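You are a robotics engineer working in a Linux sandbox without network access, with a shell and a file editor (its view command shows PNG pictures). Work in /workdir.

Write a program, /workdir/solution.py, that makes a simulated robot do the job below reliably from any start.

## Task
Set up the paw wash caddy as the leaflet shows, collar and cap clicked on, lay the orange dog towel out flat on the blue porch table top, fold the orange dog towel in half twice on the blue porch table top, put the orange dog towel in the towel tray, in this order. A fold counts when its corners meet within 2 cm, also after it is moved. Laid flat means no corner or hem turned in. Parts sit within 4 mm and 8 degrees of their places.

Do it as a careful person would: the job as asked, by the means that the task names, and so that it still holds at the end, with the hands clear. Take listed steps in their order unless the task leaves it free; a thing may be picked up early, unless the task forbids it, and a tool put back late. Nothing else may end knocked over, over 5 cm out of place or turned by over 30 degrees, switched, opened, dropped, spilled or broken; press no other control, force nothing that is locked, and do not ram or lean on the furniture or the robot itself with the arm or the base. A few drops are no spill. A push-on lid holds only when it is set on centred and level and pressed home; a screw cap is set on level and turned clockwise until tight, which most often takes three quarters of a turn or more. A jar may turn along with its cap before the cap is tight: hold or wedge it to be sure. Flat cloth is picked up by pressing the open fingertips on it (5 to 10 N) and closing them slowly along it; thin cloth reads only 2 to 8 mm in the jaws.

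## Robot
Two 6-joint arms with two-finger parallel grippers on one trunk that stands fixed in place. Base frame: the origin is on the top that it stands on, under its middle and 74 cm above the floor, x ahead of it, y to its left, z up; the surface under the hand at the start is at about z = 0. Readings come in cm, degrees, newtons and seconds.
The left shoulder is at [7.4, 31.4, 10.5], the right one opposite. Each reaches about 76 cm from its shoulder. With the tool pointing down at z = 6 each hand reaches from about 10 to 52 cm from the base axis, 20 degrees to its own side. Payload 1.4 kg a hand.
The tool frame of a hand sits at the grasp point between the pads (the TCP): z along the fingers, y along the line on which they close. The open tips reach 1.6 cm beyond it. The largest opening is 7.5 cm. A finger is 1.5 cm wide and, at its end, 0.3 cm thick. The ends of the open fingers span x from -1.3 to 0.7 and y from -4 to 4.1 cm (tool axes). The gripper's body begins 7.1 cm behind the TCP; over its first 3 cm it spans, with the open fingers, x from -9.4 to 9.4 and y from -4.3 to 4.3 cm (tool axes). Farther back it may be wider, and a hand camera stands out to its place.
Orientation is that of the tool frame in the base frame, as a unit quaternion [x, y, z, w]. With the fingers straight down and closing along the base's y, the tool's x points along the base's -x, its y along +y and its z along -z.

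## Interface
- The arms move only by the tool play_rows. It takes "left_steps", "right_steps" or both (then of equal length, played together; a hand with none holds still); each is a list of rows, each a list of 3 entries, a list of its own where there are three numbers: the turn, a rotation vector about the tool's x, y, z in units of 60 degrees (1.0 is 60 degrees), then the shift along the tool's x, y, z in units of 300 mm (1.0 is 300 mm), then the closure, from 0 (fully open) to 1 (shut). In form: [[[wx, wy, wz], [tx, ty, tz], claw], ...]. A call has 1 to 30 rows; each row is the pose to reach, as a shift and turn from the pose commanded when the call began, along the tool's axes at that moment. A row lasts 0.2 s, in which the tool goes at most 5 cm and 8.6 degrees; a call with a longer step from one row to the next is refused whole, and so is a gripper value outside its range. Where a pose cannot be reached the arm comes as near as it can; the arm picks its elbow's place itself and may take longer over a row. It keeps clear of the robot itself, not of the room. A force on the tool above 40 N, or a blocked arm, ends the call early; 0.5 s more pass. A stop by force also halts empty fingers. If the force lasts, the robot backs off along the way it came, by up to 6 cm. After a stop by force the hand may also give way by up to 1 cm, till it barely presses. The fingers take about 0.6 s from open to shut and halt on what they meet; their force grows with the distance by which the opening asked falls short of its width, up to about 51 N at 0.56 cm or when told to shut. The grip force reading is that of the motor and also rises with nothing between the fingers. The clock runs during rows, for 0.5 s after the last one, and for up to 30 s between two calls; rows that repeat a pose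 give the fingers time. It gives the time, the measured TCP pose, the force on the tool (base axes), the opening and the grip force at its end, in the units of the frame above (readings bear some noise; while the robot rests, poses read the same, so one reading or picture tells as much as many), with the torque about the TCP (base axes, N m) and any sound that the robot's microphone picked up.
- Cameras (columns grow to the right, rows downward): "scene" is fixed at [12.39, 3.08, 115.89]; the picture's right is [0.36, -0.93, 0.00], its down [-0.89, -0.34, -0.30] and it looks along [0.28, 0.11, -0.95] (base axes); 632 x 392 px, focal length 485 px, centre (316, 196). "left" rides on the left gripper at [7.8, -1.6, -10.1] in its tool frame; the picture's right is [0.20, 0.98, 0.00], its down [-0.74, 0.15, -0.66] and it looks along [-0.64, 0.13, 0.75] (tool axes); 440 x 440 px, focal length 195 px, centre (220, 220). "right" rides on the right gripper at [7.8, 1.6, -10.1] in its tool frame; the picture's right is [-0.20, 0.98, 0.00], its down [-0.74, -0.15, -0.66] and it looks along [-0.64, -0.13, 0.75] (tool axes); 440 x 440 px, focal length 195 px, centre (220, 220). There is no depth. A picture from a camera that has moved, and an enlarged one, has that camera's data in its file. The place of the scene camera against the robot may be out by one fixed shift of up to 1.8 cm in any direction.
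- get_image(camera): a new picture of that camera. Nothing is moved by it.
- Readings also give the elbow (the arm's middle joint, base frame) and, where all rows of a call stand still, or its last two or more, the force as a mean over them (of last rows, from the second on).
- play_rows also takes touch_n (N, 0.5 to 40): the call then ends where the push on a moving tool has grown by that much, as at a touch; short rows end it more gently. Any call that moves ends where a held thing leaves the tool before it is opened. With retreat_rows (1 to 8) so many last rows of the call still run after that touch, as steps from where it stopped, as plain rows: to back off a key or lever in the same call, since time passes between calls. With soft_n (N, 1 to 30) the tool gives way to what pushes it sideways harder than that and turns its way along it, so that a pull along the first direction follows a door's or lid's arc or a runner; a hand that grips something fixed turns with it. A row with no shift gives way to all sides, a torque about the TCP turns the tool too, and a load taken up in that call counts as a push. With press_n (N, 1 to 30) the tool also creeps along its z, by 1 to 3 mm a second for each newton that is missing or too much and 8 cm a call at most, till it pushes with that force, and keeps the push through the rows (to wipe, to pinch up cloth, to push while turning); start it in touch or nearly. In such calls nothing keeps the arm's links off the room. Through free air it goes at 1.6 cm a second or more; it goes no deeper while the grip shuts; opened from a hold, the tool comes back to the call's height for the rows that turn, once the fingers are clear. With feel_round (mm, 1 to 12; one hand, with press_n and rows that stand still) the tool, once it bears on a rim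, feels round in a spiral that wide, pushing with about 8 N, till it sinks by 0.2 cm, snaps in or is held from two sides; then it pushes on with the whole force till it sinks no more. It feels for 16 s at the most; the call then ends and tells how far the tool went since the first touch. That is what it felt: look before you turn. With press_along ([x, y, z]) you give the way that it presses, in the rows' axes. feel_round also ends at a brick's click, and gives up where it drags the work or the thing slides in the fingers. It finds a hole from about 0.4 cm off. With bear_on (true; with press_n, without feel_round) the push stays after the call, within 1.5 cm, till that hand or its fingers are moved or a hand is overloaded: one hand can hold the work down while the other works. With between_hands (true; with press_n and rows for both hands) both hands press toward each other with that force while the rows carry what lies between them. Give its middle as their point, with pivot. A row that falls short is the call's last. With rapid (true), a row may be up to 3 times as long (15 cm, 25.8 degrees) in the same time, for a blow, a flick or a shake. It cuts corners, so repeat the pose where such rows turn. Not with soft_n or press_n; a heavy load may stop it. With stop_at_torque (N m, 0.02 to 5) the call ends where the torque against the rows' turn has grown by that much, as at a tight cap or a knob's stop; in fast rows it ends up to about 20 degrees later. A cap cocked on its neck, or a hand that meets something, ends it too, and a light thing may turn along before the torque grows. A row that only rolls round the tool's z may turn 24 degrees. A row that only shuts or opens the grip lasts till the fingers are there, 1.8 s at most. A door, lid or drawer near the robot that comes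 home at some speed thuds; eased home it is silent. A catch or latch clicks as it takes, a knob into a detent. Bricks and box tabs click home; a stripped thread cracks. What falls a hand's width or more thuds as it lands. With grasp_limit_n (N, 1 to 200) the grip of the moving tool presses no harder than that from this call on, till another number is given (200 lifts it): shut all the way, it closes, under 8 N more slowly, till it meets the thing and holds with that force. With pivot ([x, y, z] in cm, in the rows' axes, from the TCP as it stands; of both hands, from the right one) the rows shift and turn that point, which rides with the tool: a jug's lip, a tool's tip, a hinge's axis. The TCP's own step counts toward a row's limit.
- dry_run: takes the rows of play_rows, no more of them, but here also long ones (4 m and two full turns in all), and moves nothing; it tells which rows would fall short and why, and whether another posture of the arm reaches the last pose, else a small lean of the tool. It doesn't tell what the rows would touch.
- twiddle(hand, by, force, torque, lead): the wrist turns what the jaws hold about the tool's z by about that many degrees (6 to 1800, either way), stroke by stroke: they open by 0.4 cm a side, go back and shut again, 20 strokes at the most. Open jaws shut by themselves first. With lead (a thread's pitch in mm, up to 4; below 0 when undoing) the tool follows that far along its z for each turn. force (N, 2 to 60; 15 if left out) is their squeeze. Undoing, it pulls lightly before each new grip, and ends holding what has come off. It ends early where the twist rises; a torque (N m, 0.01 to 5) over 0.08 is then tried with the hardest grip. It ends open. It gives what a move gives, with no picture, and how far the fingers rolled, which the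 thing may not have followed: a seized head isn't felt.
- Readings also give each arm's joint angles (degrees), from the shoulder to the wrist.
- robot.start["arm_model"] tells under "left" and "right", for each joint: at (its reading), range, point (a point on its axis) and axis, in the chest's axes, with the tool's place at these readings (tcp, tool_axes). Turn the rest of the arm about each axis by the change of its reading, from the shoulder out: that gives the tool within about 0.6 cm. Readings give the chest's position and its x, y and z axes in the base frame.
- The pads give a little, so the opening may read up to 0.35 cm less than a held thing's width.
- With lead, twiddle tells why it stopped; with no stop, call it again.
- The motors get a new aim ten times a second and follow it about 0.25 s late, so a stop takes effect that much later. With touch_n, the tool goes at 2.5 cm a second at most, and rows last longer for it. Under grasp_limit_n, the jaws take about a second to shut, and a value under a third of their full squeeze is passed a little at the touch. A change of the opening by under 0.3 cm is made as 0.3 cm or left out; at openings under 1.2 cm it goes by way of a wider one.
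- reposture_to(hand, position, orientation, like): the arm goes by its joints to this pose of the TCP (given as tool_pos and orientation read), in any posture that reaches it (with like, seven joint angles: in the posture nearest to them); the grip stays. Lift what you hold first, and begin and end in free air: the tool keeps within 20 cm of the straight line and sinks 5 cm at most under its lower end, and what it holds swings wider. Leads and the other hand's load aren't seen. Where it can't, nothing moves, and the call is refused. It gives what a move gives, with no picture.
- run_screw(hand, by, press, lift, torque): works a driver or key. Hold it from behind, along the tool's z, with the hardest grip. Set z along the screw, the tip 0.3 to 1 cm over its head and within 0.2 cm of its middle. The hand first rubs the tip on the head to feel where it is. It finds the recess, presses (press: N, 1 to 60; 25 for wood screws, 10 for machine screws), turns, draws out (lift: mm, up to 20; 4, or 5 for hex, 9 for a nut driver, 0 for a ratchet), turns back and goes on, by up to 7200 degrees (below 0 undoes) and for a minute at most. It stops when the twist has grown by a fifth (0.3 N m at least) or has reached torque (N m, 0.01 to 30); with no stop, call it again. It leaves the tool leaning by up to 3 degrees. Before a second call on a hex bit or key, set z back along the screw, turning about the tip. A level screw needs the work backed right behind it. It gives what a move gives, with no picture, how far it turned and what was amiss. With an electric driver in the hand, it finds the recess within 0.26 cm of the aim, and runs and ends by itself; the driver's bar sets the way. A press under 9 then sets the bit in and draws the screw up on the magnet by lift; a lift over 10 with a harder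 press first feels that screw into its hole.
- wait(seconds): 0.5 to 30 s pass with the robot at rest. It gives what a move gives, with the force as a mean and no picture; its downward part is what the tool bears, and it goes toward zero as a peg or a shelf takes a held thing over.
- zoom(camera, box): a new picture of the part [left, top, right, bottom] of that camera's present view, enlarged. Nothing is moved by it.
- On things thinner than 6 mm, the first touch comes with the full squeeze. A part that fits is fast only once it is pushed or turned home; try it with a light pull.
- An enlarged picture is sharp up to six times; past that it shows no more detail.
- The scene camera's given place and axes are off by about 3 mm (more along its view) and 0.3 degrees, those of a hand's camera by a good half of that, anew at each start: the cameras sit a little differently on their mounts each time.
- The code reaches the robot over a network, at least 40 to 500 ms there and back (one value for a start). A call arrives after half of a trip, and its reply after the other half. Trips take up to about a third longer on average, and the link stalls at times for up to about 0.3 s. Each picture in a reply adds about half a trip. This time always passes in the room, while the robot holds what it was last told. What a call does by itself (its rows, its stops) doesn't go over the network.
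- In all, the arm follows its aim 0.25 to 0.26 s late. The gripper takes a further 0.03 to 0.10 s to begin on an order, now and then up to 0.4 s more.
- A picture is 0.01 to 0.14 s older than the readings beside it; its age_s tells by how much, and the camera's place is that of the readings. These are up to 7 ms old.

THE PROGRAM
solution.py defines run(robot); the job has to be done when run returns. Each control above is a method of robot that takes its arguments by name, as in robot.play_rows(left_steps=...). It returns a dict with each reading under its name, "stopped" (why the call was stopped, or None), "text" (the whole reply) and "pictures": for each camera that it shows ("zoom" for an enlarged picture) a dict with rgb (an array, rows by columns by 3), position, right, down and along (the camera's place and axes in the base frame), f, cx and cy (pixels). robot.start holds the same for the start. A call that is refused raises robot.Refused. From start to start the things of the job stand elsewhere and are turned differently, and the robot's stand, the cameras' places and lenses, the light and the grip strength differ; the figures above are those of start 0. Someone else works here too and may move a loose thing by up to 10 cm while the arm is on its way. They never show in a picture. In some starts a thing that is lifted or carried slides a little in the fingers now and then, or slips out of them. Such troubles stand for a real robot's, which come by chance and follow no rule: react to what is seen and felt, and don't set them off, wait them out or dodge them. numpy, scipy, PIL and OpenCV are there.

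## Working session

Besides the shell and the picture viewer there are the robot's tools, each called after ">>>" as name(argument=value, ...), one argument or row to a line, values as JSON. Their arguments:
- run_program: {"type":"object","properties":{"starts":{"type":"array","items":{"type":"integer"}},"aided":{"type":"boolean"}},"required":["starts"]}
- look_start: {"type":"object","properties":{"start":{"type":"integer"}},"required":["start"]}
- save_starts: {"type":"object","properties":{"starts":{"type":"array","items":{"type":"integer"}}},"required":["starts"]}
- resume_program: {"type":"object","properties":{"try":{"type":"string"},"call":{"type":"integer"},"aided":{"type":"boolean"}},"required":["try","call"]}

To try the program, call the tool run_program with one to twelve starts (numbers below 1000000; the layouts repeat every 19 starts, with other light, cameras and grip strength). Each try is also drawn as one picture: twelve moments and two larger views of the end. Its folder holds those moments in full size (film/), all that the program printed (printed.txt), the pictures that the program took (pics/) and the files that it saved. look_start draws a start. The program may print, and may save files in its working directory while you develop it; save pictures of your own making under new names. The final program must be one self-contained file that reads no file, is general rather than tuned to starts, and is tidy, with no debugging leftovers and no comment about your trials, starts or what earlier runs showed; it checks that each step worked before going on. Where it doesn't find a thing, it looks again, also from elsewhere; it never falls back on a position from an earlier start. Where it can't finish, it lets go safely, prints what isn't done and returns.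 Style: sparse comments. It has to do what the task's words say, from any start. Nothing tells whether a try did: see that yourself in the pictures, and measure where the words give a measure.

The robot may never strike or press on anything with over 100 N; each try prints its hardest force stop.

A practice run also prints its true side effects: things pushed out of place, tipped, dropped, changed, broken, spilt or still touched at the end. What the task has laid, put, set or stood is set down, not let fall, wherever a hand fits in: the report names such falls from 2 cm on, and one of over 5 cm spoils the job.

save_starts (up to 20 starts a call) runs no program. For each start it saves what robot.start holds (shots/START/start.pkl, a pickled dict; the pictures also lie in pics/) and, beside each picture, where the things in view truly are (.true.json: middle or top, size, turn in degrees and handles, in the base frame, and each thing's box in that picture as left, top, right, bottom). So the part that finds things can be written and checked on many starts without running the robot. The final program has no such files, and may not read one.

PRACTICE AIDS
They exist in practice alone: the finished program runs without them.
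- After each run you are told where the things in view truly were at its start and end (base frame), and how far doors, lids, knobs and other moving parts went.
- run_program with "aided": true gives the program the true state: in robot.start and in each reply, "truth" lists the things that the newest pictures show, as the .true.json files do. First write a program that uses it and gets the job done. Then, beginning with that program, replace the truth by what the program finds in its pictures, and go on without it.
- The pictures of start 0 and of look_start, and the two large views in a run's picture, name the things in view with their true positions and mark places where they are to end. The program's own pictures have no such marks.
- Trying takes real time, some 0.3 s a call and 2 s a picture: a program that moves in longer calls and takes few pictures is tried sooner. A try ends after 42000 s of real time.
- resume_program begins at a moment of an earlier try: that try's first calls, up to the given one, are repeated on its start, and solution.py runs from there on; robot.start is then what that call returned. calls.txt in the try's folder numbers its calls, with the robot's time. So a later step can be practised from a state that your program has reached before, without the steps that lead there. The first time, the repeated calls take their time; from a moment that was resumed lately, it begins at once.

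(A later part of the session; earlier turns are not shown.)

```bash
cd /workdir && python3 tools/modes.py 137 && for r in runs/137_*; do echo "== $r"; grep -E "PARAMS|verdict|FAILED|STOPPED" $r/log.txt | cut -c1-230 | uniq -f2 -c | head -24; done
```

```text
137_124  632 H AB(-0.2,-1.7,+0.9) DC(-0.3,-0.1,+0.8) | Q AB(-0.5,-1.4) DC(-0.4,+0.0) BC(+0.0,+0.5) 1.49
137_124  811 H AB(+0.1,-1.7,+1.0) DC(+0.2,-0.2,+1.0) | Q AB(+0.8,-1.8) DC(+0.2,-0.1) BC(-1.2,+0.3) 1.97
137_129  423 H AB(-0.1,-1.8,+0.4) DC(+0.2,+0.3,+1.0) | Q AB(-0.5,-0.6) DC(+0.2,+0.3) BC(+0.9,+0.9) 1.27 | T AB(-0.8,+0.2) DC(+0.5,+0.5) BC(+2.1,+0.4) 2.14
137_129  627 H AB(-0.9,-1.5,+1.0) DC(+0.2,-0.1,+0.8) | Q AB(-0.6,-0.6) DC(+0.1,+0.0) BC(+1.1,+0.7) 1.30 | T AB(-1.2,-0.1) DC(+17.9,-8.8) BC(+20.9,-8.6) 22.60
137_129  923 H AB(+0.2,-1.7,+0.8) DC(+0.0,-0.2,+0.6) | Q AB(+0.2,-1.1) DC(-0.1,-0.2) BC(-0.2,+0.2) 1.12 | T AB(-0.5,-0.7) DC(+6.5,-11.1) BC(+7.3,-12.1) 14.49
137_132  578 H AB(+0.0,-1.0,+2.1) DC(+0.5,+0.2,+1.4) | Q AB(+0.6,-1.1) DC(+0.6,+0.1) BC(+1.0,+0.8) 1.63 | T AB(-0.3,-0.3) DC(+10.8,-9.6) BC(+12.5,-9.7) 15.82
137_132  827 H AB(+0.7,-2.9,+1.0) DC(-0.1,+0.2,+0.9) | Q AB(+0.4,+0.5) DC(-0.3,+0.3) BC(-0.2,+1.1) 1.61 | T AB(-0.4,+0.3) DC(-1.5,-0.7) BC(-0.1,-0.3) 1.66
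137_134  448 H AB(+0.6,-1.6,+1.7) DC(-0.5,+0.4,+1.7) | Q AB(+0.3,-0.8) DC(-0.1,+0.3) BC(-0.8,+1.0) 1.28 | T AB(-0.2,-0.5) DC(+0.5,+0.5) BC(+0.5,+0.8) 0.94
137_134  717 H AB(+0.0,-0.3,+0.6) DC(+0.4,-0.2,+0.9) | Q AB(-0.9,-2.5) DC(+0.4,-0.2) BC(+1.2,+0.8) 2.66
137_134  910 H AB(-0.1,-1.6,+0.6) DC(-0.2,-0.2,+0.7) | Q AB(+0.5,-1.7) DC(-0.2,-0.2) BC(-1.2,+0.4) 1.77 | T AB(-0.1,-1.6) DC(+13.4,-3.6) BC(+13.3,-3.1) 14.01
137_135  486 H AB(+0.7,-0.6,+1.1) DC(+0.4,+0.5,+1.1) | Q AB(+0.0,-1.5) DC(+0.5,+0.4) BC(+1.0,+1.6) 1.89 | T AB(-0.9,-1.8) DC(+1.4,-0.8) BC(+4.0,+0.7) 4.06
137_135  681 H AB(-0.2,+0.2,+0.9) DC(+0.1,-0.1,+1.5) | Q AB(+0.9,-1.3) DC(+0.2,-0.1) BC(-0.2,+0.2) 1.58 | T AB(+0.3,-1.6) DC(-0.2,-1.0) BC(+0.2,+0.0) 1.68
137_135  859 H AB(+0.4,-1.1,+1.0) DC(+0.1,-0.2,+0.6) | Q AB(-0.4,-1.6) DC(+0.0,-0.1) BC(-0.3,+0.9) 1.65 | T AB(-1.1,-1.6) DC(-0.7,-1.1) BC(-0.1,-0.8) 2.68
137_136  554 H AB(-0.1,-1.5,+0.4) DC(+0.1,+0.8,+1.3) | Q AB(-1.2,-2.0) DC(+0.3,+0.8) BC(+1.4,+2.0) 2.44 | T AB(-2.1,-2.0) DC(+0.6,+0.3) BC(+2.4,+0.8) 2.90
137_136  734 H AB(+0.0,-1.7,+1.5) DC(+0.0,-0.6,+0.9) | Q AB(+0.2,-0.6) DC(+0.1,-0.6) BC(-0.3,-0.4) 1.00 | T AB(-0.5,-0.5) DC(+0.1,-0.8) BC(+0.5,-0.9) 1.40
137_137  437 H AB(-0.1,-1.1,+0.9) DC(+0.2,+0.1,+1.2) | Q AB(-0.6,-1.5) DC(+0.3,+0.2) BC(+0.9,+1.1) 1.62 | T AB(-1.8,-1.5) DC(+0.7,-1.5) BC(+2.9,-0.3) 2.92
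137_137  678 H AB(+0.3,-1.8,+2.1) DC(+1.2,-0.2,+0.7) | Q AB(+0.9,-1.2) DC(+1.2,+0.0) BC(+0.2,+0.4) 1.50 | T AB(+0.3,-1.0) DC(+8.7,-7.2) BC(+8.6,-6.5) 11.64
137_137  813 H AB(-0.2,-1.8,+0.9) DC(-0.2,+0.0,+0.7) | Q AB(-0.5,-1.5) DC(-0.4,+0.1) BC(+0.3,+1.0) 1.58 | T AB(-0.9,-1.3) DC(-0.8,-0.6) BC(+0.4,-0.3) 1.68
137_138  493 H AB(+0.3,-1.0,+0.5) DC(+1.0,-0.1,+0.8) | Q AB(-0.1,-1.4) DC(+0.8,+0.0) BC(+1.0,+0.9) 1.40 | T AB(-0.7,-1.3) DC(+21.2,-6.0) BC(+21.9,-5.4) 22.56
137_138  654 H AB(+1.5,-0.7,+1.3) DC(+0.7,+0.2,+0.9) | Q AB(+1.0,-3.2) DC(+0.8,+0.3) BC(-1.0,+0.1) 3.49
137_138  810 H AB(+0.9,-1.3,+1.0) DC(+0.3,-0.9,+1.1) | Q AB(+0.5,-0.5) DC(+0.4,-0.9) BC(+0.0,-0.5) 1.12 | T AB(-0.3,-0.9) DC(+0.1,-1.3) BC(+0.7,+0.0) 1.43
137_139  440 H AB(-0.2,-1.7,+1.6) DC(-0.3,-0.2,+1.4) | Q AB(+1.1,+1.4) DC(-0.1,-0.2) BC(-0.8,-0.4) 1.78 | T AB(+1.3,+1.6) DC(+0.5,-1.3) BC(+0.3,-1.5) 2.06
137_139  602 H AB(+1.3,-1.3,+1.5) DC(+0.0,-0.3,+1.0) | Q AB(+0.1,-2.1) DC(+0.0,-0.2) BC(-1.6,+0.6) 2.12 | T AB(-0.7,-2.4) DC(+13.9,-10.9) BC(+13.1,-8.8) 17.66
137_139  830 H AB(-0.5,-1.6,+2.4) DC(-0.1,+0.1,+1.1) | Q AB(+0.7,+0.1) DC(+0.0,+0.0) BC(-0.4,+1.2) 1.33 | T AB(+0.4,+0.0) DC(-0.3,-0.7) BC(+0.0,+0.1) 1.06
137_139  996 H AB(+0.0,-1.8,+0.7) DC(-0.4,+0.0,+1.3) | Q AB(-0.1,-0.4) DC(-0.3,-0.1) BC(+0.2,-0.9) 1.30 | T AB(-0.5,+0.2) DC(+3.4,+0.4) BC(+4.8,-0.6) 4.84
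137_140  443 H AB(+2.1,-1.5,+1.5) DC(-0.3,-1.2,+0.4) | Q AB(+1.7,-1.9) DC(-0.2,-0.9) BC(-2.8,+0.2) 2.82 | T AB(+0.6,-1.3) DC(+20.1,-7.3) BC(+19.6,-7.8) 22.16
137_140  615 H AB(-0.4,-1.2,+1.1) DC(-0.5,-0.5,+0.5) | Q AB(-0.2,-1.7) DC(-0.5,-0.5) BC(-1.2,+0.4) 1.91 | T AB(-0.4,-0.9) DC(+12.0,-5.1) BC(+12.2,-5.5) 13.42
137_140  850 H AB(+0.1,+0.2,+0.6) DC(+0.6,+1.2,+2.2) | Q AB(+0.6,-2.4) DC(+1.3,+1.1) BC(+0.9,+2.8) 2.94 | T AB(+0.2,-1.9) DC(+2.1,-0.1) BC(+3.1,+1.5) 3.44
137_141  464 H AB(+0.9,-1.2,+1.7) DC(+0.5,-0.5,+0.6) | Q AB(+0.5,-1.9) DC(+0.6,-0.5) BC(-1.2,+0.3) 1.97 | T AB(-0.3,-2.8) DC(+19.3,-3.9) BC(+19.0,-2.5) 19.69
137_141  824 H AB(-0.4,-1.7,+1.5) DC(+0.3,-0.3,+0.6) | Q AB(-1.0,-1.2) DC(+0.3,-0.3) BC(+0.6,+0.7) 1.56 | T AB(-2.1,-0.9) DC(+0.2,-0.2) BC(+2.1,-0.4) 2.28
== runs/137_start124
      1 [92 t=114 r=152] FAILED liner the left hand cannot reach [55. 34. 19.]
      1 [594 t=1170 r=2344] PARAMS {'shl': 1.05, 'shr': 0.67, 'skl': 0.06, 'skr': 1.21, 'f1': 13.37, 'd1': 2.98, 'd2': 3.11, 'in2': 4.92, 'back': 29.09, 'd4': 5.55, 'tt': 14.19, 'stow': True, 'close': 0}
      1 [632 t=1230 r=2444] verdict False
      1 [657 t=1264 r=2534] verdict False
      1 [773 t=1618 r=3338] PARAMS {'shl': 1.04, 'shr': 0.31, 'skl': 0.34, 'skr': 1.05, 'f1': 13.99, 'd1': 2.78, 'd2': 3.35, 'in2': 5.0, 'back': 32.49, 'd4': 5.61, 'tt': 8.44, 'stow': True, 'close': 1}
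      1 [811 t=1677 r=3458] verdict True
      1 [842 t=1731 r=3587] verdict False
== runs/137_start129
      1 [385 t=635 r=1217] PARAMS {'shl': 1.26, 'shr': 0.49, 'skl': 0.15, 'skr': 1.28, 'f1': 10.7, 'd1': 2.97, 'd2': 3.15, 'in2': 5.03, 'back': 24.27, 'd4': 6.19, 'tt': 26.16, 'stow': True, 'close': 0}
      1 [423 t=693 r=1364] verdict True
      1 [448 t=732 r=1472] verdict True
      1 [474 t=787 r=1663] verdict True
      1 [593 t=1129 r=2487] PARAMS {'shl': 0.98, 'shr': 0.42, 'skl': -0.17, 'skr': 0.87, 'f1': 11.84, 'd1': 2.94, 'd2': 3.15, 'in2': 5.13, 'back': 34.03, 'd4': 6.09, 'tt': 10.21, 'stow': True, 'close': 1}
      1 [627 t=1177 r=2589] verdict True
      1 [658 t=1227 r=2726] verdict True
      1 [688 t=1284 r=2864] verdict False
      1 [755 t=1444 r=3394] FAILED the fingers missed the towel
      1 [846 t=1688 r=4133] FAILED the towel slipped out of the fingers
      1 [889 t=1792 r=4570] PARAMS {'shl': 1.13, 'shr': 0.55, 'skl': 0.3, 'skr': 1.25, 'f1': 11.54, 'd1': 2.79, 'd2': 3.49, 'in2': 4.1, 'back': 33.92, 'd4': 5.85, 'tt': 10.64, 'stow': True, 'close': 0}
      1 [923 t=1841 r=4739] verdict True
      1 [948 t=1886 r=4890] verdict True
      1 [974 t=1942 r=5102] verdict True
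== runs/137_start132
      1 [539 t=913 r=2096] PARAMS {'shl': 0.61, 'shr': 0.47, 'skl': -0.01, 'skr': 1.0, 'f1': 12.33, 'd1': 2.86, 'd2': 3.45, 'in2': 5.0, 'back': 29.03, 'd4': 5.33, 'tt': 25.09, 'stow': True, 'close': 0}
      1 [578 t=963 r=2203] verdict True
      1 [603 t=1004 r=2328] verdict True
      1 [629 t=1051 r=2462] verdict True
      1 [789 t=1447 r=3546] PARAMS {'shl': 1.1, 'shr': 0.58, 'skl': 0.48, 'skr': 0.74, 'f1': 13.4, 'd1': 2.93, 'd2': 3.11, 'in2': 5.01, 'back': 27.63, 'd4': 5.94, 'tt': 25.51, 'stow': True, 'close': 0}
      1 [827 t=1500 r=3686] verdict False
      1 [852 t=1542 r=3819] verdict False
      1 [878 t=1588 r=4027] verdict True
      1 [930 t=1706 r=4507] FAILED the fingers missed the towel
== runs/137_start133
      1 [412 t=645 r=1344] FAILED the table top is not in view
      1 [418 t=654 r=1352] FAILED the table top is not in view
      1 [424 t=663 r=1361] FAILED the table top is not in view
      1 [430 t=671 r=1370] FAILED the table top is not in view
      1 [436 t=680 r=1378] FAILED the table top is not in view
      1 [442 t=689 r=1387] FAILED the table top is not in view
      1 [448 t=698 r=1395] FAILED the table top is not in view
      1 [454 t=706 r=1403] FAILED the table top is not in view
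      1 [460 t=716 r=1412] FAILED the table top is not in view
      1 [466 t=724 r=1420] FAILED the table top is not in view
      1 [472 t=733 r=1428] FAILED the table top is not in view
      1 [478 t=742 r=1437] FAILED the table top is not in view
      1 [484 t=751 r=1445] FAILED the table top is not in view
      1 [490 t=759 r=1454] FAILED the table top is not in view
      1 [496 t=768 r=1462] FAILED the table top is not in view
      1 [502 t=777 r=1470] FAILED the table top is not in view
      1 [508 t=786 r=1479] FAILED the table top is not in view
      1 [514 t=794 r=1487] FAILED the table top is not in view
      1 [520 t=803 r=1495] FAILED the table top is not in view
      1 [526 t=812 r=1503] FAILED the table top is not in view
      1 [532 t=821 r=1512] FAILED the table top is not in view
      1 [538 t=829 r=1520] FAILED the table top is not in view
      1 [544 t=838 r=1529] FAILED the table top is not in view
      1 [550 t=847 r=1537] FAILED the table top is not in view
== runs/137_start134
      1 [347 t=463 r=823] FAILED the fingers missed the towel
      1 [410 t=641 r=1250] PARAMS {'shl': 0.87, 'shr': 0.47, 'skl': -0.07, 'skr': 0.73, 'f1': 13.43, 'd1': 2.96, 'd2': 3.55, 'in2': 4.22, 'back': 27.81, 'd4': 5.71, 'tt': 15.21, 'stow': True, 'close': 0}
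      1 [448 t=700 r=1362] verdict True
      1 [473 t=734 r=1469] verdict True
      1 [499 t=793 r=1627] verdict True
      1 [678 t=1262 r=2726] PARAMS {'shl': 0.64, 'shr': 0.43, 'skl': 0.29, 'skr': 0.78, 'f1': 12.86, 'd1': 2.88, 'd2': 3.52, 'in2': 4.17, 'back': 30.01, 'd4': 5.42, 'tt': 25.47, 'stow': True, 'close': 0}
      1 [717 t=1325 r=2841] verdict True
      1 [742 t=1365 r=2957] verdict True
      1 [753 t=1384 r=3008] FAILED the fingers missed the hem
      1 [757 t=1390 r=3014] FAILED cycle the fold has come undone
      1 [782 t=1487 r=3262] FAILED the towel slipped out of the fingers
      1 [871 t=1733 r=3970] PARAMS {'shl': 1.24, 'shr': 0.59, 'skl': 0.06, 'skr': 1.26, 'f1': 10.87, 'd1': 2.87, 'd2': 3.41, 'in2': 4.92, 'back': 31.5, 'd4': 5.69, 'tt': 20.43, 'stow': True, 'close': 1}
      1 [910 t=1793 r=4108] verdict True
      1 [941 t=1842 r=4254] verdict True
      1 [971 t=1900 r=4453] verdict True
== runs/137_start135
      1 [449 t=677 r=1452] FAILED the fingers missed the towel
      1 [452 t=683 r=1456] PARAMS {'shl': 0.76, 'shr': 0.4, 'skl': -0.09, 'skr': 1.29, 'f1': 13.6, 'd1': 2.77, 'd2': 3.37, 'in2': 4.37, 'back': 34.7, 'd4': 6.01, 'tt': 7.08, 'stow': True, 'close': 1}
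      1 [486 t=730 r=1557] verdict True
      1 [517 t=775 r=1673] verdict True
      1 [548 t=833 r=1838] verdict True
      1 [597 t=948 r=2140] FAILED the towel slipped out of the fingers
      1 [646 t=1057 r=2464] PARAMS {'shl': 0.97, 'shr': 0.68, 'skl': -0.12, 'skr': 1.18, 'f1': 11.73, 'd1': 2.8, 'd2': 3.17, 'in2': 4.66, 'back': 26.41, 'd4': 5.64, 'tt': 24.28, 'stow': True, 'close': 1}
      1 [681 t=1104 r=2565] verdict True
      1 [712 t=1152 r=2717] verdict True
      1 [743 t=1206 r=2846] verdict True
      1 [825 t=1403 r=3472] PARAMS {'shl': 0.8, 'shr': 0.33, 'skl': 0.49, 'skr': 0.71, 'f1': 12.53, 'd1': 2.89, 'd2': 3.39, 'in2': 4.17, 'back': 30.94, 'd4': 6.04, 'tt': 10.69, 'stow': True, 'close': 0}
      1 [859 t=1452 r=3575] verdict True
      1 [884 t=1487 r=3683] verdict True
      1 [910 t=1532 r=3849] verdict True
== runs/137_start136
      1 [346 t=522 r=874] FAILED the fingers missed the towel
      1 [518 t=1010 r=2157] PARAMS {'shl': 0.77, 'shr': 0.33, 'skl': -0.16, 'skr': 1.19, 'f1': 10.54, 'd1': 2.73, 'd2': 3.45, 'in2': 4.92, 'back': 27.87, 'd4': 5.57, 'tt': 10.4, 'stow': True, 'close': 0}
      1 [554 t=1070 r=2279] verdict True
      1 [579 t=1110 r=2401] verdict False
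      1 [605 t=1172 r=2558] verdict True
      1 [699 t=1449 r=3294] PARAMS {'shl': 0.73, 'shr': 0.74, 'skl': -0.12, 'skr': 0.82, 'f1': 12.58, 'd1': 2.76, 'd2': 3.31, 'in2': 4.32, 'back': 26.26, 'd4': 5.84, 'tt': 13.89, 'stow': True, 'close': 0}
      1 [734 t=1504 r=3431] verdict True
      1 [759 t=1544 r=3532] verdict True
      1 [785 t=1602 r=3701] verdict True
== runs/137_start137
      1 [402 t=648 r=1397] PARAMS {'shl': 1.02, 'shr': 0.65, 'skl': 0.14, 'skr': 0.91, 'f1': 10.59, 'd1': 2.87, 'd2': 3.13, 'in2': 4.67, 'back': 34.47, 'd4': 5.92, 'tt': 16.53, 'stow': True, 'close': 0}
      1 [437 t=696 r=1499] verdict True
      1 [462 t=735 r=1622] verdict True
      1 [488 t=792 r=1790] verdict True
      1 [643 t=1254 r=3009] PARAMS {'shl': 0.9, 'shr': 0.42, 'skl': -0.11, 'skr': 0.88, 'f1': 11.79, 'd1': 2.98, 'd2': 3.26, 'in2': 4.39, 'back': 30.05, 'd4': 5.78, 'tt': 24.81, 'stow': True, 'close': 0}
      1 [678 t=1302 r=3132] verdict True
      1 [703 t=1341 r=3245] verdict True
      1 [729 t=1395 r=3430] verdict True
      1 [779 t=1509 r=3774] PARAMS {'shl': 1.07, 'shr': 0.71, 'skl': 0.05, 'skr': 0.71, 'f1': 12.23, 'd1': 2.98, 'd2': 3.14, 'in2': 4.69, 'back': 29.56, 'd4': 6.11, 'tt': 14.03, 'stow': True, 'close': 0}
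      1 [813 t=1561 r=3901] verdict True
      1 [838 t=1600 r=4082] verdict True
      1 [864 t=1652 r=4274] verdict True
== runs/137_start138
      1 [332 t=480 r=884] FAILED the towel slipped out of the fingers
      1 [453 t=788 r=1790] PARAMS {'shl': 0.93, 'shr': 0.78, 'skl': -0.03, 'skr': 0.72, 'f1': 11.78, 'd1': 2.85, 'd2': 3.4, 'in2': 4.93, 'back': 29.47, 'd4': 5.93, 'tt': 25.22, 'stow': True, 'close': 0}
      1 [493 t=842 r=1901] verdict True
      1 [518 t=880 r=2018] verdict True
      1 [544 t=934 r=2149] verdict False
      1 [619 t=1129 r=2669] PARAMS {'shl': 0.8, 'shr': 0.46, 'skl': 0.2, 'skr': 1.23, 'f1': 10.34, 'd1': 2.91, 'd2': 3.55, 'in2': 4.93, 'back': 26.86, 'd4': 5.79, 'tt': 16.38, 'stow': True, 'close': 0}
      1 [654 t=1177 r=2773] verdict True
      1 [680 t=1221 r=2916] verdict True
      1 [769 t=1462 r=3630] PARAMS {'shl': 1.07, 'shr': 0.78, 'skl': 0.45, 'skr': 1.22, 'f1': 10.46, 'd1': 2.73, 'd2': 3.39, 'in2': 4.37, 'back': 25.66, 'd4': 5.87, 'tt': 22.29, 'stow': True, 'close': 0}
      1 [810 t=1519 r=3773] verdict True
      1 [835 t=1556 r=3915] verdict True
      1 [861 t=1606 r=4109] verdict True
== runs/137_start139
      1 [404 t=630 r=1345] PARAMS {'shl': 0.89, 'shr': 0.65, 'skl': 0.12, 'skr': 1.0, 'f1': 10.17, 'd1': 2.76, 'd2': 3.33, 'in2': 5.13, 'back': 31.26, 'd4': 6.18, 'tt': 23.44, 'stow': True, 'close': 0}
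      1 [440 t=680 r=1459] verdict False
      1 [465 t=716 r=1556] verdict True
      1 [491 t=764 r=1704] verdict True
      1 [565 t=950 r=2176] PARAMS {'shl': 1.25, 'shr': 0.77, 'skl': -0.25, 'skr': 1.05, 'f1': 12.4, 'd1': 2.78, 'd2': 3.1, 'in2': 4.32, 'back': 24.71, 'd4': 5.7, 'tt': 16.4, 'stow': True, 'close': 0}
      1 [602 t=1002 r=2292] verdict True
      1 [627 t=1036 r=2392] verdict True
      1 [653 t=1089 r=2533] verdict True
      1 [796 t=1428 r=3441] PARAMS {'shl': 0.6, 'shr': 0.53, 'skl': 0.49, 'skr': 0.89, 'f1': 12.84, 'd1': 2.76, 'd2': 3.19, 'in2': 5.1, 'back': 25.29, 'd4': 5.64, 'tt': 23.84, 'stow': True, 'close': 0}
      1 [830 t=1477 r=3542] verdict True
      1 [856 t=1513 r=3647] verdict True
      1 [882 t=1562 r=3813] verdict True
      1 [917 t=1643 r=4085] FAILED the towel slipped out of the fingers
      1 [962 t=1744 r=4479] PARAMS {'shl': 0.62, 'shr': 0.64, 'skl': -0.17, 'skr': 0.81, 'f1': 13.76, 'd1': 2.84, 'd2': 3.29, 'in2': 4.12, 'back': 29.93, 'd4': 5.57, 'tt': 26.62, 'stow': True, 'close': 0}
      1 [996 t=1792 r=4637] verdict True
      1 [1021 t=1827 r=4786] verdict True
      1 [1047 t=1876 r=4957] verdict True
== runs/137_start140
      1 [407 t=622 r=1200] PARAMS {'shl': 0.86, 'shr': 0.43, 'skl': 0.35, 'skr': 0.92, 'f1': 13.17, 'd1': 2.83, 'd2': 3.29, 'in2': 4.03, 'back': 32.46, 'd4': 5.46, 'tt': 5.15, 'stow': True, 'close': 0}
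      1 [443 t=671 r=1324] verdict True
      1 [468 t=708 r=1434] verdict True
      1 [494 t=760 r=1570] verdict False
      1 [581 t=975 r=2171] PARAMS {'shl': 0.63, 'shr': 0.48, 'skl': -0.23, 'skr': 0.96, 'f1': 13.6, 'd1': 2.87, 'd2': 3.12, 'in2': 4.01, 'back': 27.45, 'd4': 5.76, 'tt': 23.26, 'stow': True, 'close': 0}
      1 [615 t=1025 r=2281] verdict True
      1 [640 t=1062 r=2394] verdict True
      1 [666 t=1110 r=2517] verdict True
      1 [815 t=1480 r=3560] PARAMS {'shl': 0.63, 'shr': 0.45, 'skl': -0.17, 'skr': 1.18, 'f1': 10.23, 'd1': 2.98, 'd2': 3.29, 'in2': 4.27, 'back': 28.9, 'd4': 5.96, 'tt': 8.83, 'stow': True, 'close': 0}
      1 [850 t=1524 r=3694] verdict True
      1 [875 t=1565 r=3817] verdict True
      1 [901 t=1618 r=4037] verdict True
== runs/137_start141
      1 [429 t=657 r=1428] PARAMS {'shl': 0.97, 'shr': 0.5, 'skl': -0.04, 'skr': 0.77, 'f1': 13.77, 'd1': 2.73, 'd2': 3.26, 'in2': 4.33, 'back': 28.69, 'd4': 5.66, 'tt': 23.41, 'stow': True, 'close': 0}
      1 [464 t=698 r=1518] verdict True
      1 [489 t=732 r=1625] verdict True
      1 [515 t=783 r=1769] verdict False
      1 [584 t=954 r=2228] FAILED the towel slipped out of the fingers
      1 [790 t=1434 r=3539] PARAMS {'shl': 1.02, 'shr': 0.77, 'skl': -0.25, 'skr': 0.83, 'f1': 13.13, 'd1': 2.9, 'd2': 3.6, 'in2': 4.97, 'back': 25.59, 'd4': 5.83, 'tt': 6.83, 'stow': True, 'close': 0}
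      1 [824 t=1478 r=3649] verdict True
      1 [850 t=1513 r=3766] verdict True
      1 [876 t=1559 r=3904] verdict True
```

```bash
cd /workdir && cat tools/lifts.py; python3 tools/lifts.py 137 | tail -40
```

```text
"""table of spread lifts: truth before, pair, grips, truth after"""
import sys,re,glob,ast,numpy as np
def lifts(run):
    out=[];cur=None
    for l in open(run+'/log.txt'):
        m=re.match(r'\[(\d+) .*?\] towel (\[\[.*\]\]) open (\S+)',l)
        if m:
            c=np.array(ast.literal_eval(m[2]))
            if cur and 'ends' in cur: cur['after']=c;cur['open2']=float(m[3]);cur['call2']=int(m[1]);out.append(cur)
            cur=dict(run=run,call=int(m[1]),c=c,open=float(m[3]),failed=False)
        if not cur: continue
        m=re.match(r'\[(\d+) .*?\] pair (\S+) \[(.*?)\] \[(.*?)\] \S+ (\w+)',l)
        if m and m[5]!='None': cur.update(rating=float(m[2]),ends=np.array([m[3].split(),m[4].split()],float),way=m[5])
        m=re.match(r'\[(\d+) .*?\] grip (\S+) (\S+)$',l)
        if m: cur.setdefault('grip',(float(m[2]),float(m[3])))
        if 'FAILED' in l: cur['failed']=True
    for o in out:
        ids=[]
        for p in o['ends']:
            d=np.linalg.norm(o['c'][:,:2]-p[:2],axis=1); ids.append(int(d.argmin()) if d.min()<4.5 else -1)
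        o['ids']=ids
        s=set(ids)
        o['kind']='none' if s=={-1} else 'one' if -1 in s or len(s)==1 else 'diag' if abs(ids[0]-ids[1])==2 else 'short' if s in({0,1},{2,3}) else 'long'
        a=o['after']; L=np.linalg.norm(a-np.roll(a,-1,0),axis=1); D=np.linalg.norm(a[:2]-a[2:],axis=1)
        o['flat']=bool(np.all(np.abs(L-[27.3,41.4,27.3,41.4])<1.8) and D.min()>47.6)
    return out
if __name__=='__main__':
    L=[o for r in sorted(glob.glob('/workdir/runs/*')) if int(r.split('/')[-1][:3])>=int(sys.argv[1]) and glob.glob(r+'/log.txt') for o in lifts(r)]
    print(len(L),'lifts',sum(o['failed'] for o in L),'failed', len({o['run'] for o in L}),'runs')
    for lo,hi in((0,.33),(.33,.5),(.5,.7),(.7,.85),(.85,1.1)):
      for k in('long','short','diag','one','none'):
        for w in('toward','outward'):
            S=[o for o in L if lo<=o['open']<hi and o['kind']==k and o['way']==w]
            G=[o for o in S if not o['failed']]
            if G:
                o2=np.array([o['open2'] for o in G])
                print(f'open {lo}-{hi} {k:5s} {w:7s} n={len(S):3d} miss={len(S)-len(G):2d} flat={sum(o["flat"] for o in G):3d} >.8={np.sum(o2>.8):3d} >.7={np.sum(o2>.7):3d} med={np.median(o2):.2f}')
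190 lifts 10 failed 12 runs
open 0-0.33 long  outward n=  1 miss= 0 flat=  0 >.8=  0 >.7=  1 med=0.78
open 0-0.33 short toward  n=  1 miss= 0 flat=  0 >.8=  0 >.7=  0 med=0.54
open 0-0.33 diag  toward  n=  5 miss= 1 flat=  0 >.8=  0 >.7=  0 med=0.45
open 0-0.33 diag  outward n=  1 miss= 0 flat=  0 >.8=  0 >.7=  0 med=0.50
open 0-0.33 one   toward  n= 11 miss= 1 flat=  1 >.8=  2 >.7=  3 med=0.63
open 0-0.33 one   outward n=  1 miss= 0 flat=  0 >.8=  0 >.7=  0 med=0.53
open 0-0.33 none  toward  n=  3 miss= 0 flat=  0 >.8=  0 >.7=  0 med=0.42
open 0.33-0.5 long  toward  n=  1 miss= 0 flat=  0 >.8=  1 >.7=  1 med=0.96
open 0.33-0.5 long  outward n=  4 miss= 0 flat=  0 >.8=  1 >.7=  2 med=0.70
open 0.33-0.5 diag  toward  n=  3 miss= 0 flat=  0 >.8=  0 >.7=  0 med=0.63
open 0.33-0.5 diag  outward n=  3 miss= 1 flat=  1 >.8=  1 >.7=  1 med=0.74
open 0.33-0.5 one   toward  n= 15 miss= 2 flat=  0 >.8=  1 >.7=  2 med=0.57
open 0.33-0.5 one   outward n=  9 miss= 2 flat=  0 >.8=  0 >.7=  1 med=0.55
open 0.33-0.5 none  toward  n=  2 miss= 0 flat=  0 >.8=  0 >.7=  0 med=0.48
open 0.5-0.7 long  toward  n=  5 miss= 0 flat=  0 >.8=  4 >.7=  5 med=0.84
open 0.5-0.7 long  outward n= 20 miss= 1 flat=  2 >.8= 11 >.7= 13 med=0.82
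open 0.5-0.7 short outward n=  1 miss= 0 flat=  0 >.8=  0 >.7=  1 med=0.73
open 0.5-0.7 diag  toward  n=  3 miss= 0 flat=  0 >.8=  0 >.7=  0 med=0.62
open 0.5-0.7 diag  outward n=  1 miss= 0 flat=  0 >.8=  0 >.7=  0 med=0.58
open 0.5-0.7 one   toward  n=  7 miss= 0 flat=  0 >.8=  1 >.7=  4 med=0.71
open 0.5-0.7 one   outward n=  4 miss= 0 flat=  0 >.8=  0 >.7=  1 med=0.66
open 0.7-0.85 long  toward  n=  9 miss= 0 flat=  3 >.8=  8 >.7=  9 med=0.93
open 0.7-0.85 long  outward n=  9 miss= 0 flat=  1 >.8=  8 >.7=  9 med=0.96
open 0.7-0.85 diag  toward  n=  1 miss= 0 flat=  0 >.8=  0 >.7=  0 med=0.62
open 0.7-0.85 one   toward  n=  5 miss= 0 flat=  0 >.8=  1 >.7=  3 med=0.71
open 0.7-0.85 one   outward n=  2 miss= 0 flat=  0 >.8=  1 >.7=  2 med=0.79
open 0.85-1.1 long  toward  n= 27 miss= 2 flat=  6 >.8= 24 >.7= 25 med=0.93
open 0.85-1.1 long  outward n= 35 miss= 0 flat= 14 >.8= 35 >.7= 35 med=0.98
open 0.85-1.1 one   outward n=  1 miss= 0 flat=  1 >.8=  1 >.7=  1 med=1.00
```

```bash
cd /workdir; cat tools/stows.py
```

```text
import sys,re,glob,ast,numpy as np
np.set_printoptions(suppress=True,precision=1,floatmode='fixed',linewidth=200,sign=' ')
runs=sorted(glob.glob('/workdir/runs/*'))
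runs=runs[-int(sys.argv[1][1:]):] if sys.argv[1][0]=='-' else [r for r in runs if re.search(sys.argv[1],r)]
for R in runs:
    order=[0,1,2,3]; Q=None; g=''
    for l in open(R+'/log.txt'):
        if 'PARAMS' in l: print(l.split('] ',1)[1].strip()[:170])
        if re.search(r'\] (grip|opening)',l): g+=' '+l.split()[-1]
        if 'Error' in l or 'Failed:' in l: print(l.strip()[:150])
        m=re.search(r'TOWEL (\w+) (\[\[.*\]\])',l)
        if not m: continue
        c=np.array(ast.literal_eval(m.group(2))); st=m.group(1)
        if st=='flat': order=[int(np.argmax((c-c.mean(0))[:,:2]@d)) for d in ([-1,1],[1,1],[1,-1],[-1,-1])]
        P=c[order][:,:2]; P=P-P.mean(0); mx=np.linalg.norm(P[:,None]-P,axis=2).max()
        if st=='quarter': Q,mq,g=P,mx,''
        if st=='tray' and Q is not None:
            P=np.c_[-P[:,1],P[:,0]]
            print(R.split('/')[-1],'%.2f -> %.2f'%(mq,mx),'du',(P-Q)[:,0],'dv',(P-Q)[:,1],'z',c[order][:,2],'grip',g)
```

```bash
cd /workdir && awk '/^\[(66[0-9]|67[0-9]|68[0-9]) /' runs/137_start129/log.txt | cut -c1-260; ls runs/137_start129 | head -80
```

```text
[660 t=1231 r=2728] travel right [35.47 -7.92  7.  ] height None room -0.1 -0.3
[663 t=1234 r=2731] moved? tray None 1.0
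[663 t=1234 r=2732] travel right [36.63  2.53 10.59] height None room 0.6 -0.6
[666 t=1239 r=2735] corner right [38.15  1.05] [-0.84 -0.18] tip [36.65  3.01  6.2 ]
[669 t=1244 r=2743] holds [4.94 3.27]
[669 t=1244 r=2743] share 1
[670 t=1247 r=2758] shut [ 0.71 -1.37  0.96  0.78 24.1 ]
[671 t=1248 r=2765] grip 0.78
[672 t=1248 r=2766] TOWEL shut [[35.9, 3.7, 3.4], [35.0, 3.4, 2.5], [34.4, 2.9, 2.9], [34.4, 3.0, 0.6]] top 4.6
[673 t=1253 r=2786] TOWEL hang [[31.6, 9.4, 26.4], [31.0, 9.5, 25.1], [30.3, 8.9, 25.1], [29.3, 0.4, 1.4]] top 27.6
[673 t=1253 r=2786] opening 0.76
[675 t=1266 r=2836] opening 0.76
[676 t=1266 r=2838] TOWEL down [[35.3, -39.2, 4.9], [34.6, -38.1, 4.0], [34.1, -37.3, 4.5], [39.7, -21.2, 0.4]] top 6.4
[677 t=1267 r=2845] release tilt 3.287015489595201
[679 t=1271 r=2852] travel left [29.99 30.01 22.  ] height None room 10.8 2.0
[680 t=1272 r=2853] travel right [ 21.42 -48.37  22.  ] height None room 10.6 2.0
[683 t=1274 r=2857] travel right [ 36.87 -33.75  16.64] height None room 9.5 2.0
[685 t=1278 r=2859] travel right [ 47.85 -28.17  16.68] height None room 9.5 2.0
[687 t=1280 r=2862] travel right [ 21.42 -48.37  22.  ] height None room 10.3 2.0
[688 t=1284 r=2864] towel [[31.1, -42.1, 0.7], [31.0, -40.9, 0.7], [30.9, -39.1, 0.7], [39.7, -21.2, 0.4]] open 0.29 top 6.3
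[688 t=1284 r=2864] stowed? 0.8091451292246521 337.995 [[38.0, -17.4], [55.7, -29.2], [42.7, -48.8], [25.0, -36.9]]
[688 t=1284 r=2864] verdict False
[689 t=1284 r=2865] TOWEL tray [[31.1, -42.1, 0.7], [31.0, -40.9, 0.7], [30.9, -39.1, 0.7], [39.7, -21.2, 0.4]] top 6.3
[689 t=1284 r=2865]    A-B [ 0.1 -1.2] D-C [ 8.8 17.9] B-C [ 0.1 -1.8] A-D [ -8.6 -20.9] max 22.6
[689 t=1284 r=2865] travel right [ 30.18 -34.76  16.63] height None room 9.5 2.0
calls.txt
ck_both_310.pkl
ck_flat_386.pkl
ck_flat_594.pkl
ck_flat_890.pkl
ck_half_423.pkl
ck_half_627.pkl
ck_half_923.pkl
ck_quarter_448.pkl
ck_quarter_658.pkl
ck_quarter_948.pkl
ck_spread_316.pkl
ck_spread_334.pkl
ck_spread_353.pkl
ck_spread_370.pkl
ck_spread_486.pkl
ck_spread_501.pkl
ck_spread_516.pkl
ck_spread_533.pkl
ck_spread_548.pkl
ck_spread_563.pkl
ck_spread_578.pkl
ck_spread_700.pkl
ck_spread_715.pkl
ck_spread_730.pkl
ck_spread_758.pkl
ck_spread_777.pkl
ck_spread_792.pkl
ck_spread_808.pkl
ck_spread_823.pkl
ck_spread_838.pkl
ck_spread_856.pkl
ck_spread_873.pkl
d0006_mark.jpg
d0008_mark.jpg
d0010_mark.jpg
d0012_mark.jpg
d0014_mark.jpg
d0016_mark.jpg
d0018_mark.jpg
d0020_mark.jpg
d0022_mark.jpg
d0024_mark.jpg
d0026_mark.jpg
d0028_mark.jpg
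d0047_see_washer.jpg
d0053_see_washer.jpg
d0055_gripped_washer.jpg
d0057_held_washer.jpg
d0059_held_washer.jpg
d0060_caddy.jpg
d0062_held_washer.jpg
d0063_caddy.jpg
d0065_held_washer.jpg
d0066_caddy.jpg
d0070_held_washer.jpg
d0072_held_washer.jpg
d0075_seated_washer.jpg
d0077_see_liner.jpg
d0083_see_liner.jpg
d0085_see_liner.jpg
d0087_gripped_liner.jpg
d0089_held_liner.jpg
d0091_held_liner.jpg
d0092_base.jpg
d0094_held_liner.jpg
d0095_base.jpg
d0097_held_liner.jpg
d0098_base.jpg
d0102_held_liner.jpg
d0105_held_liner.jpg
d0106_base.jpg
d0108_held_liner.jpg
d0109_base.jpg
d0113_held_liner.jpg
d0116_held_liner.jpg
d0117_base.jpg
d0121_held_liner.jpg
d0123_held_liner.jpg
d0126_seated_liner.jpg
```

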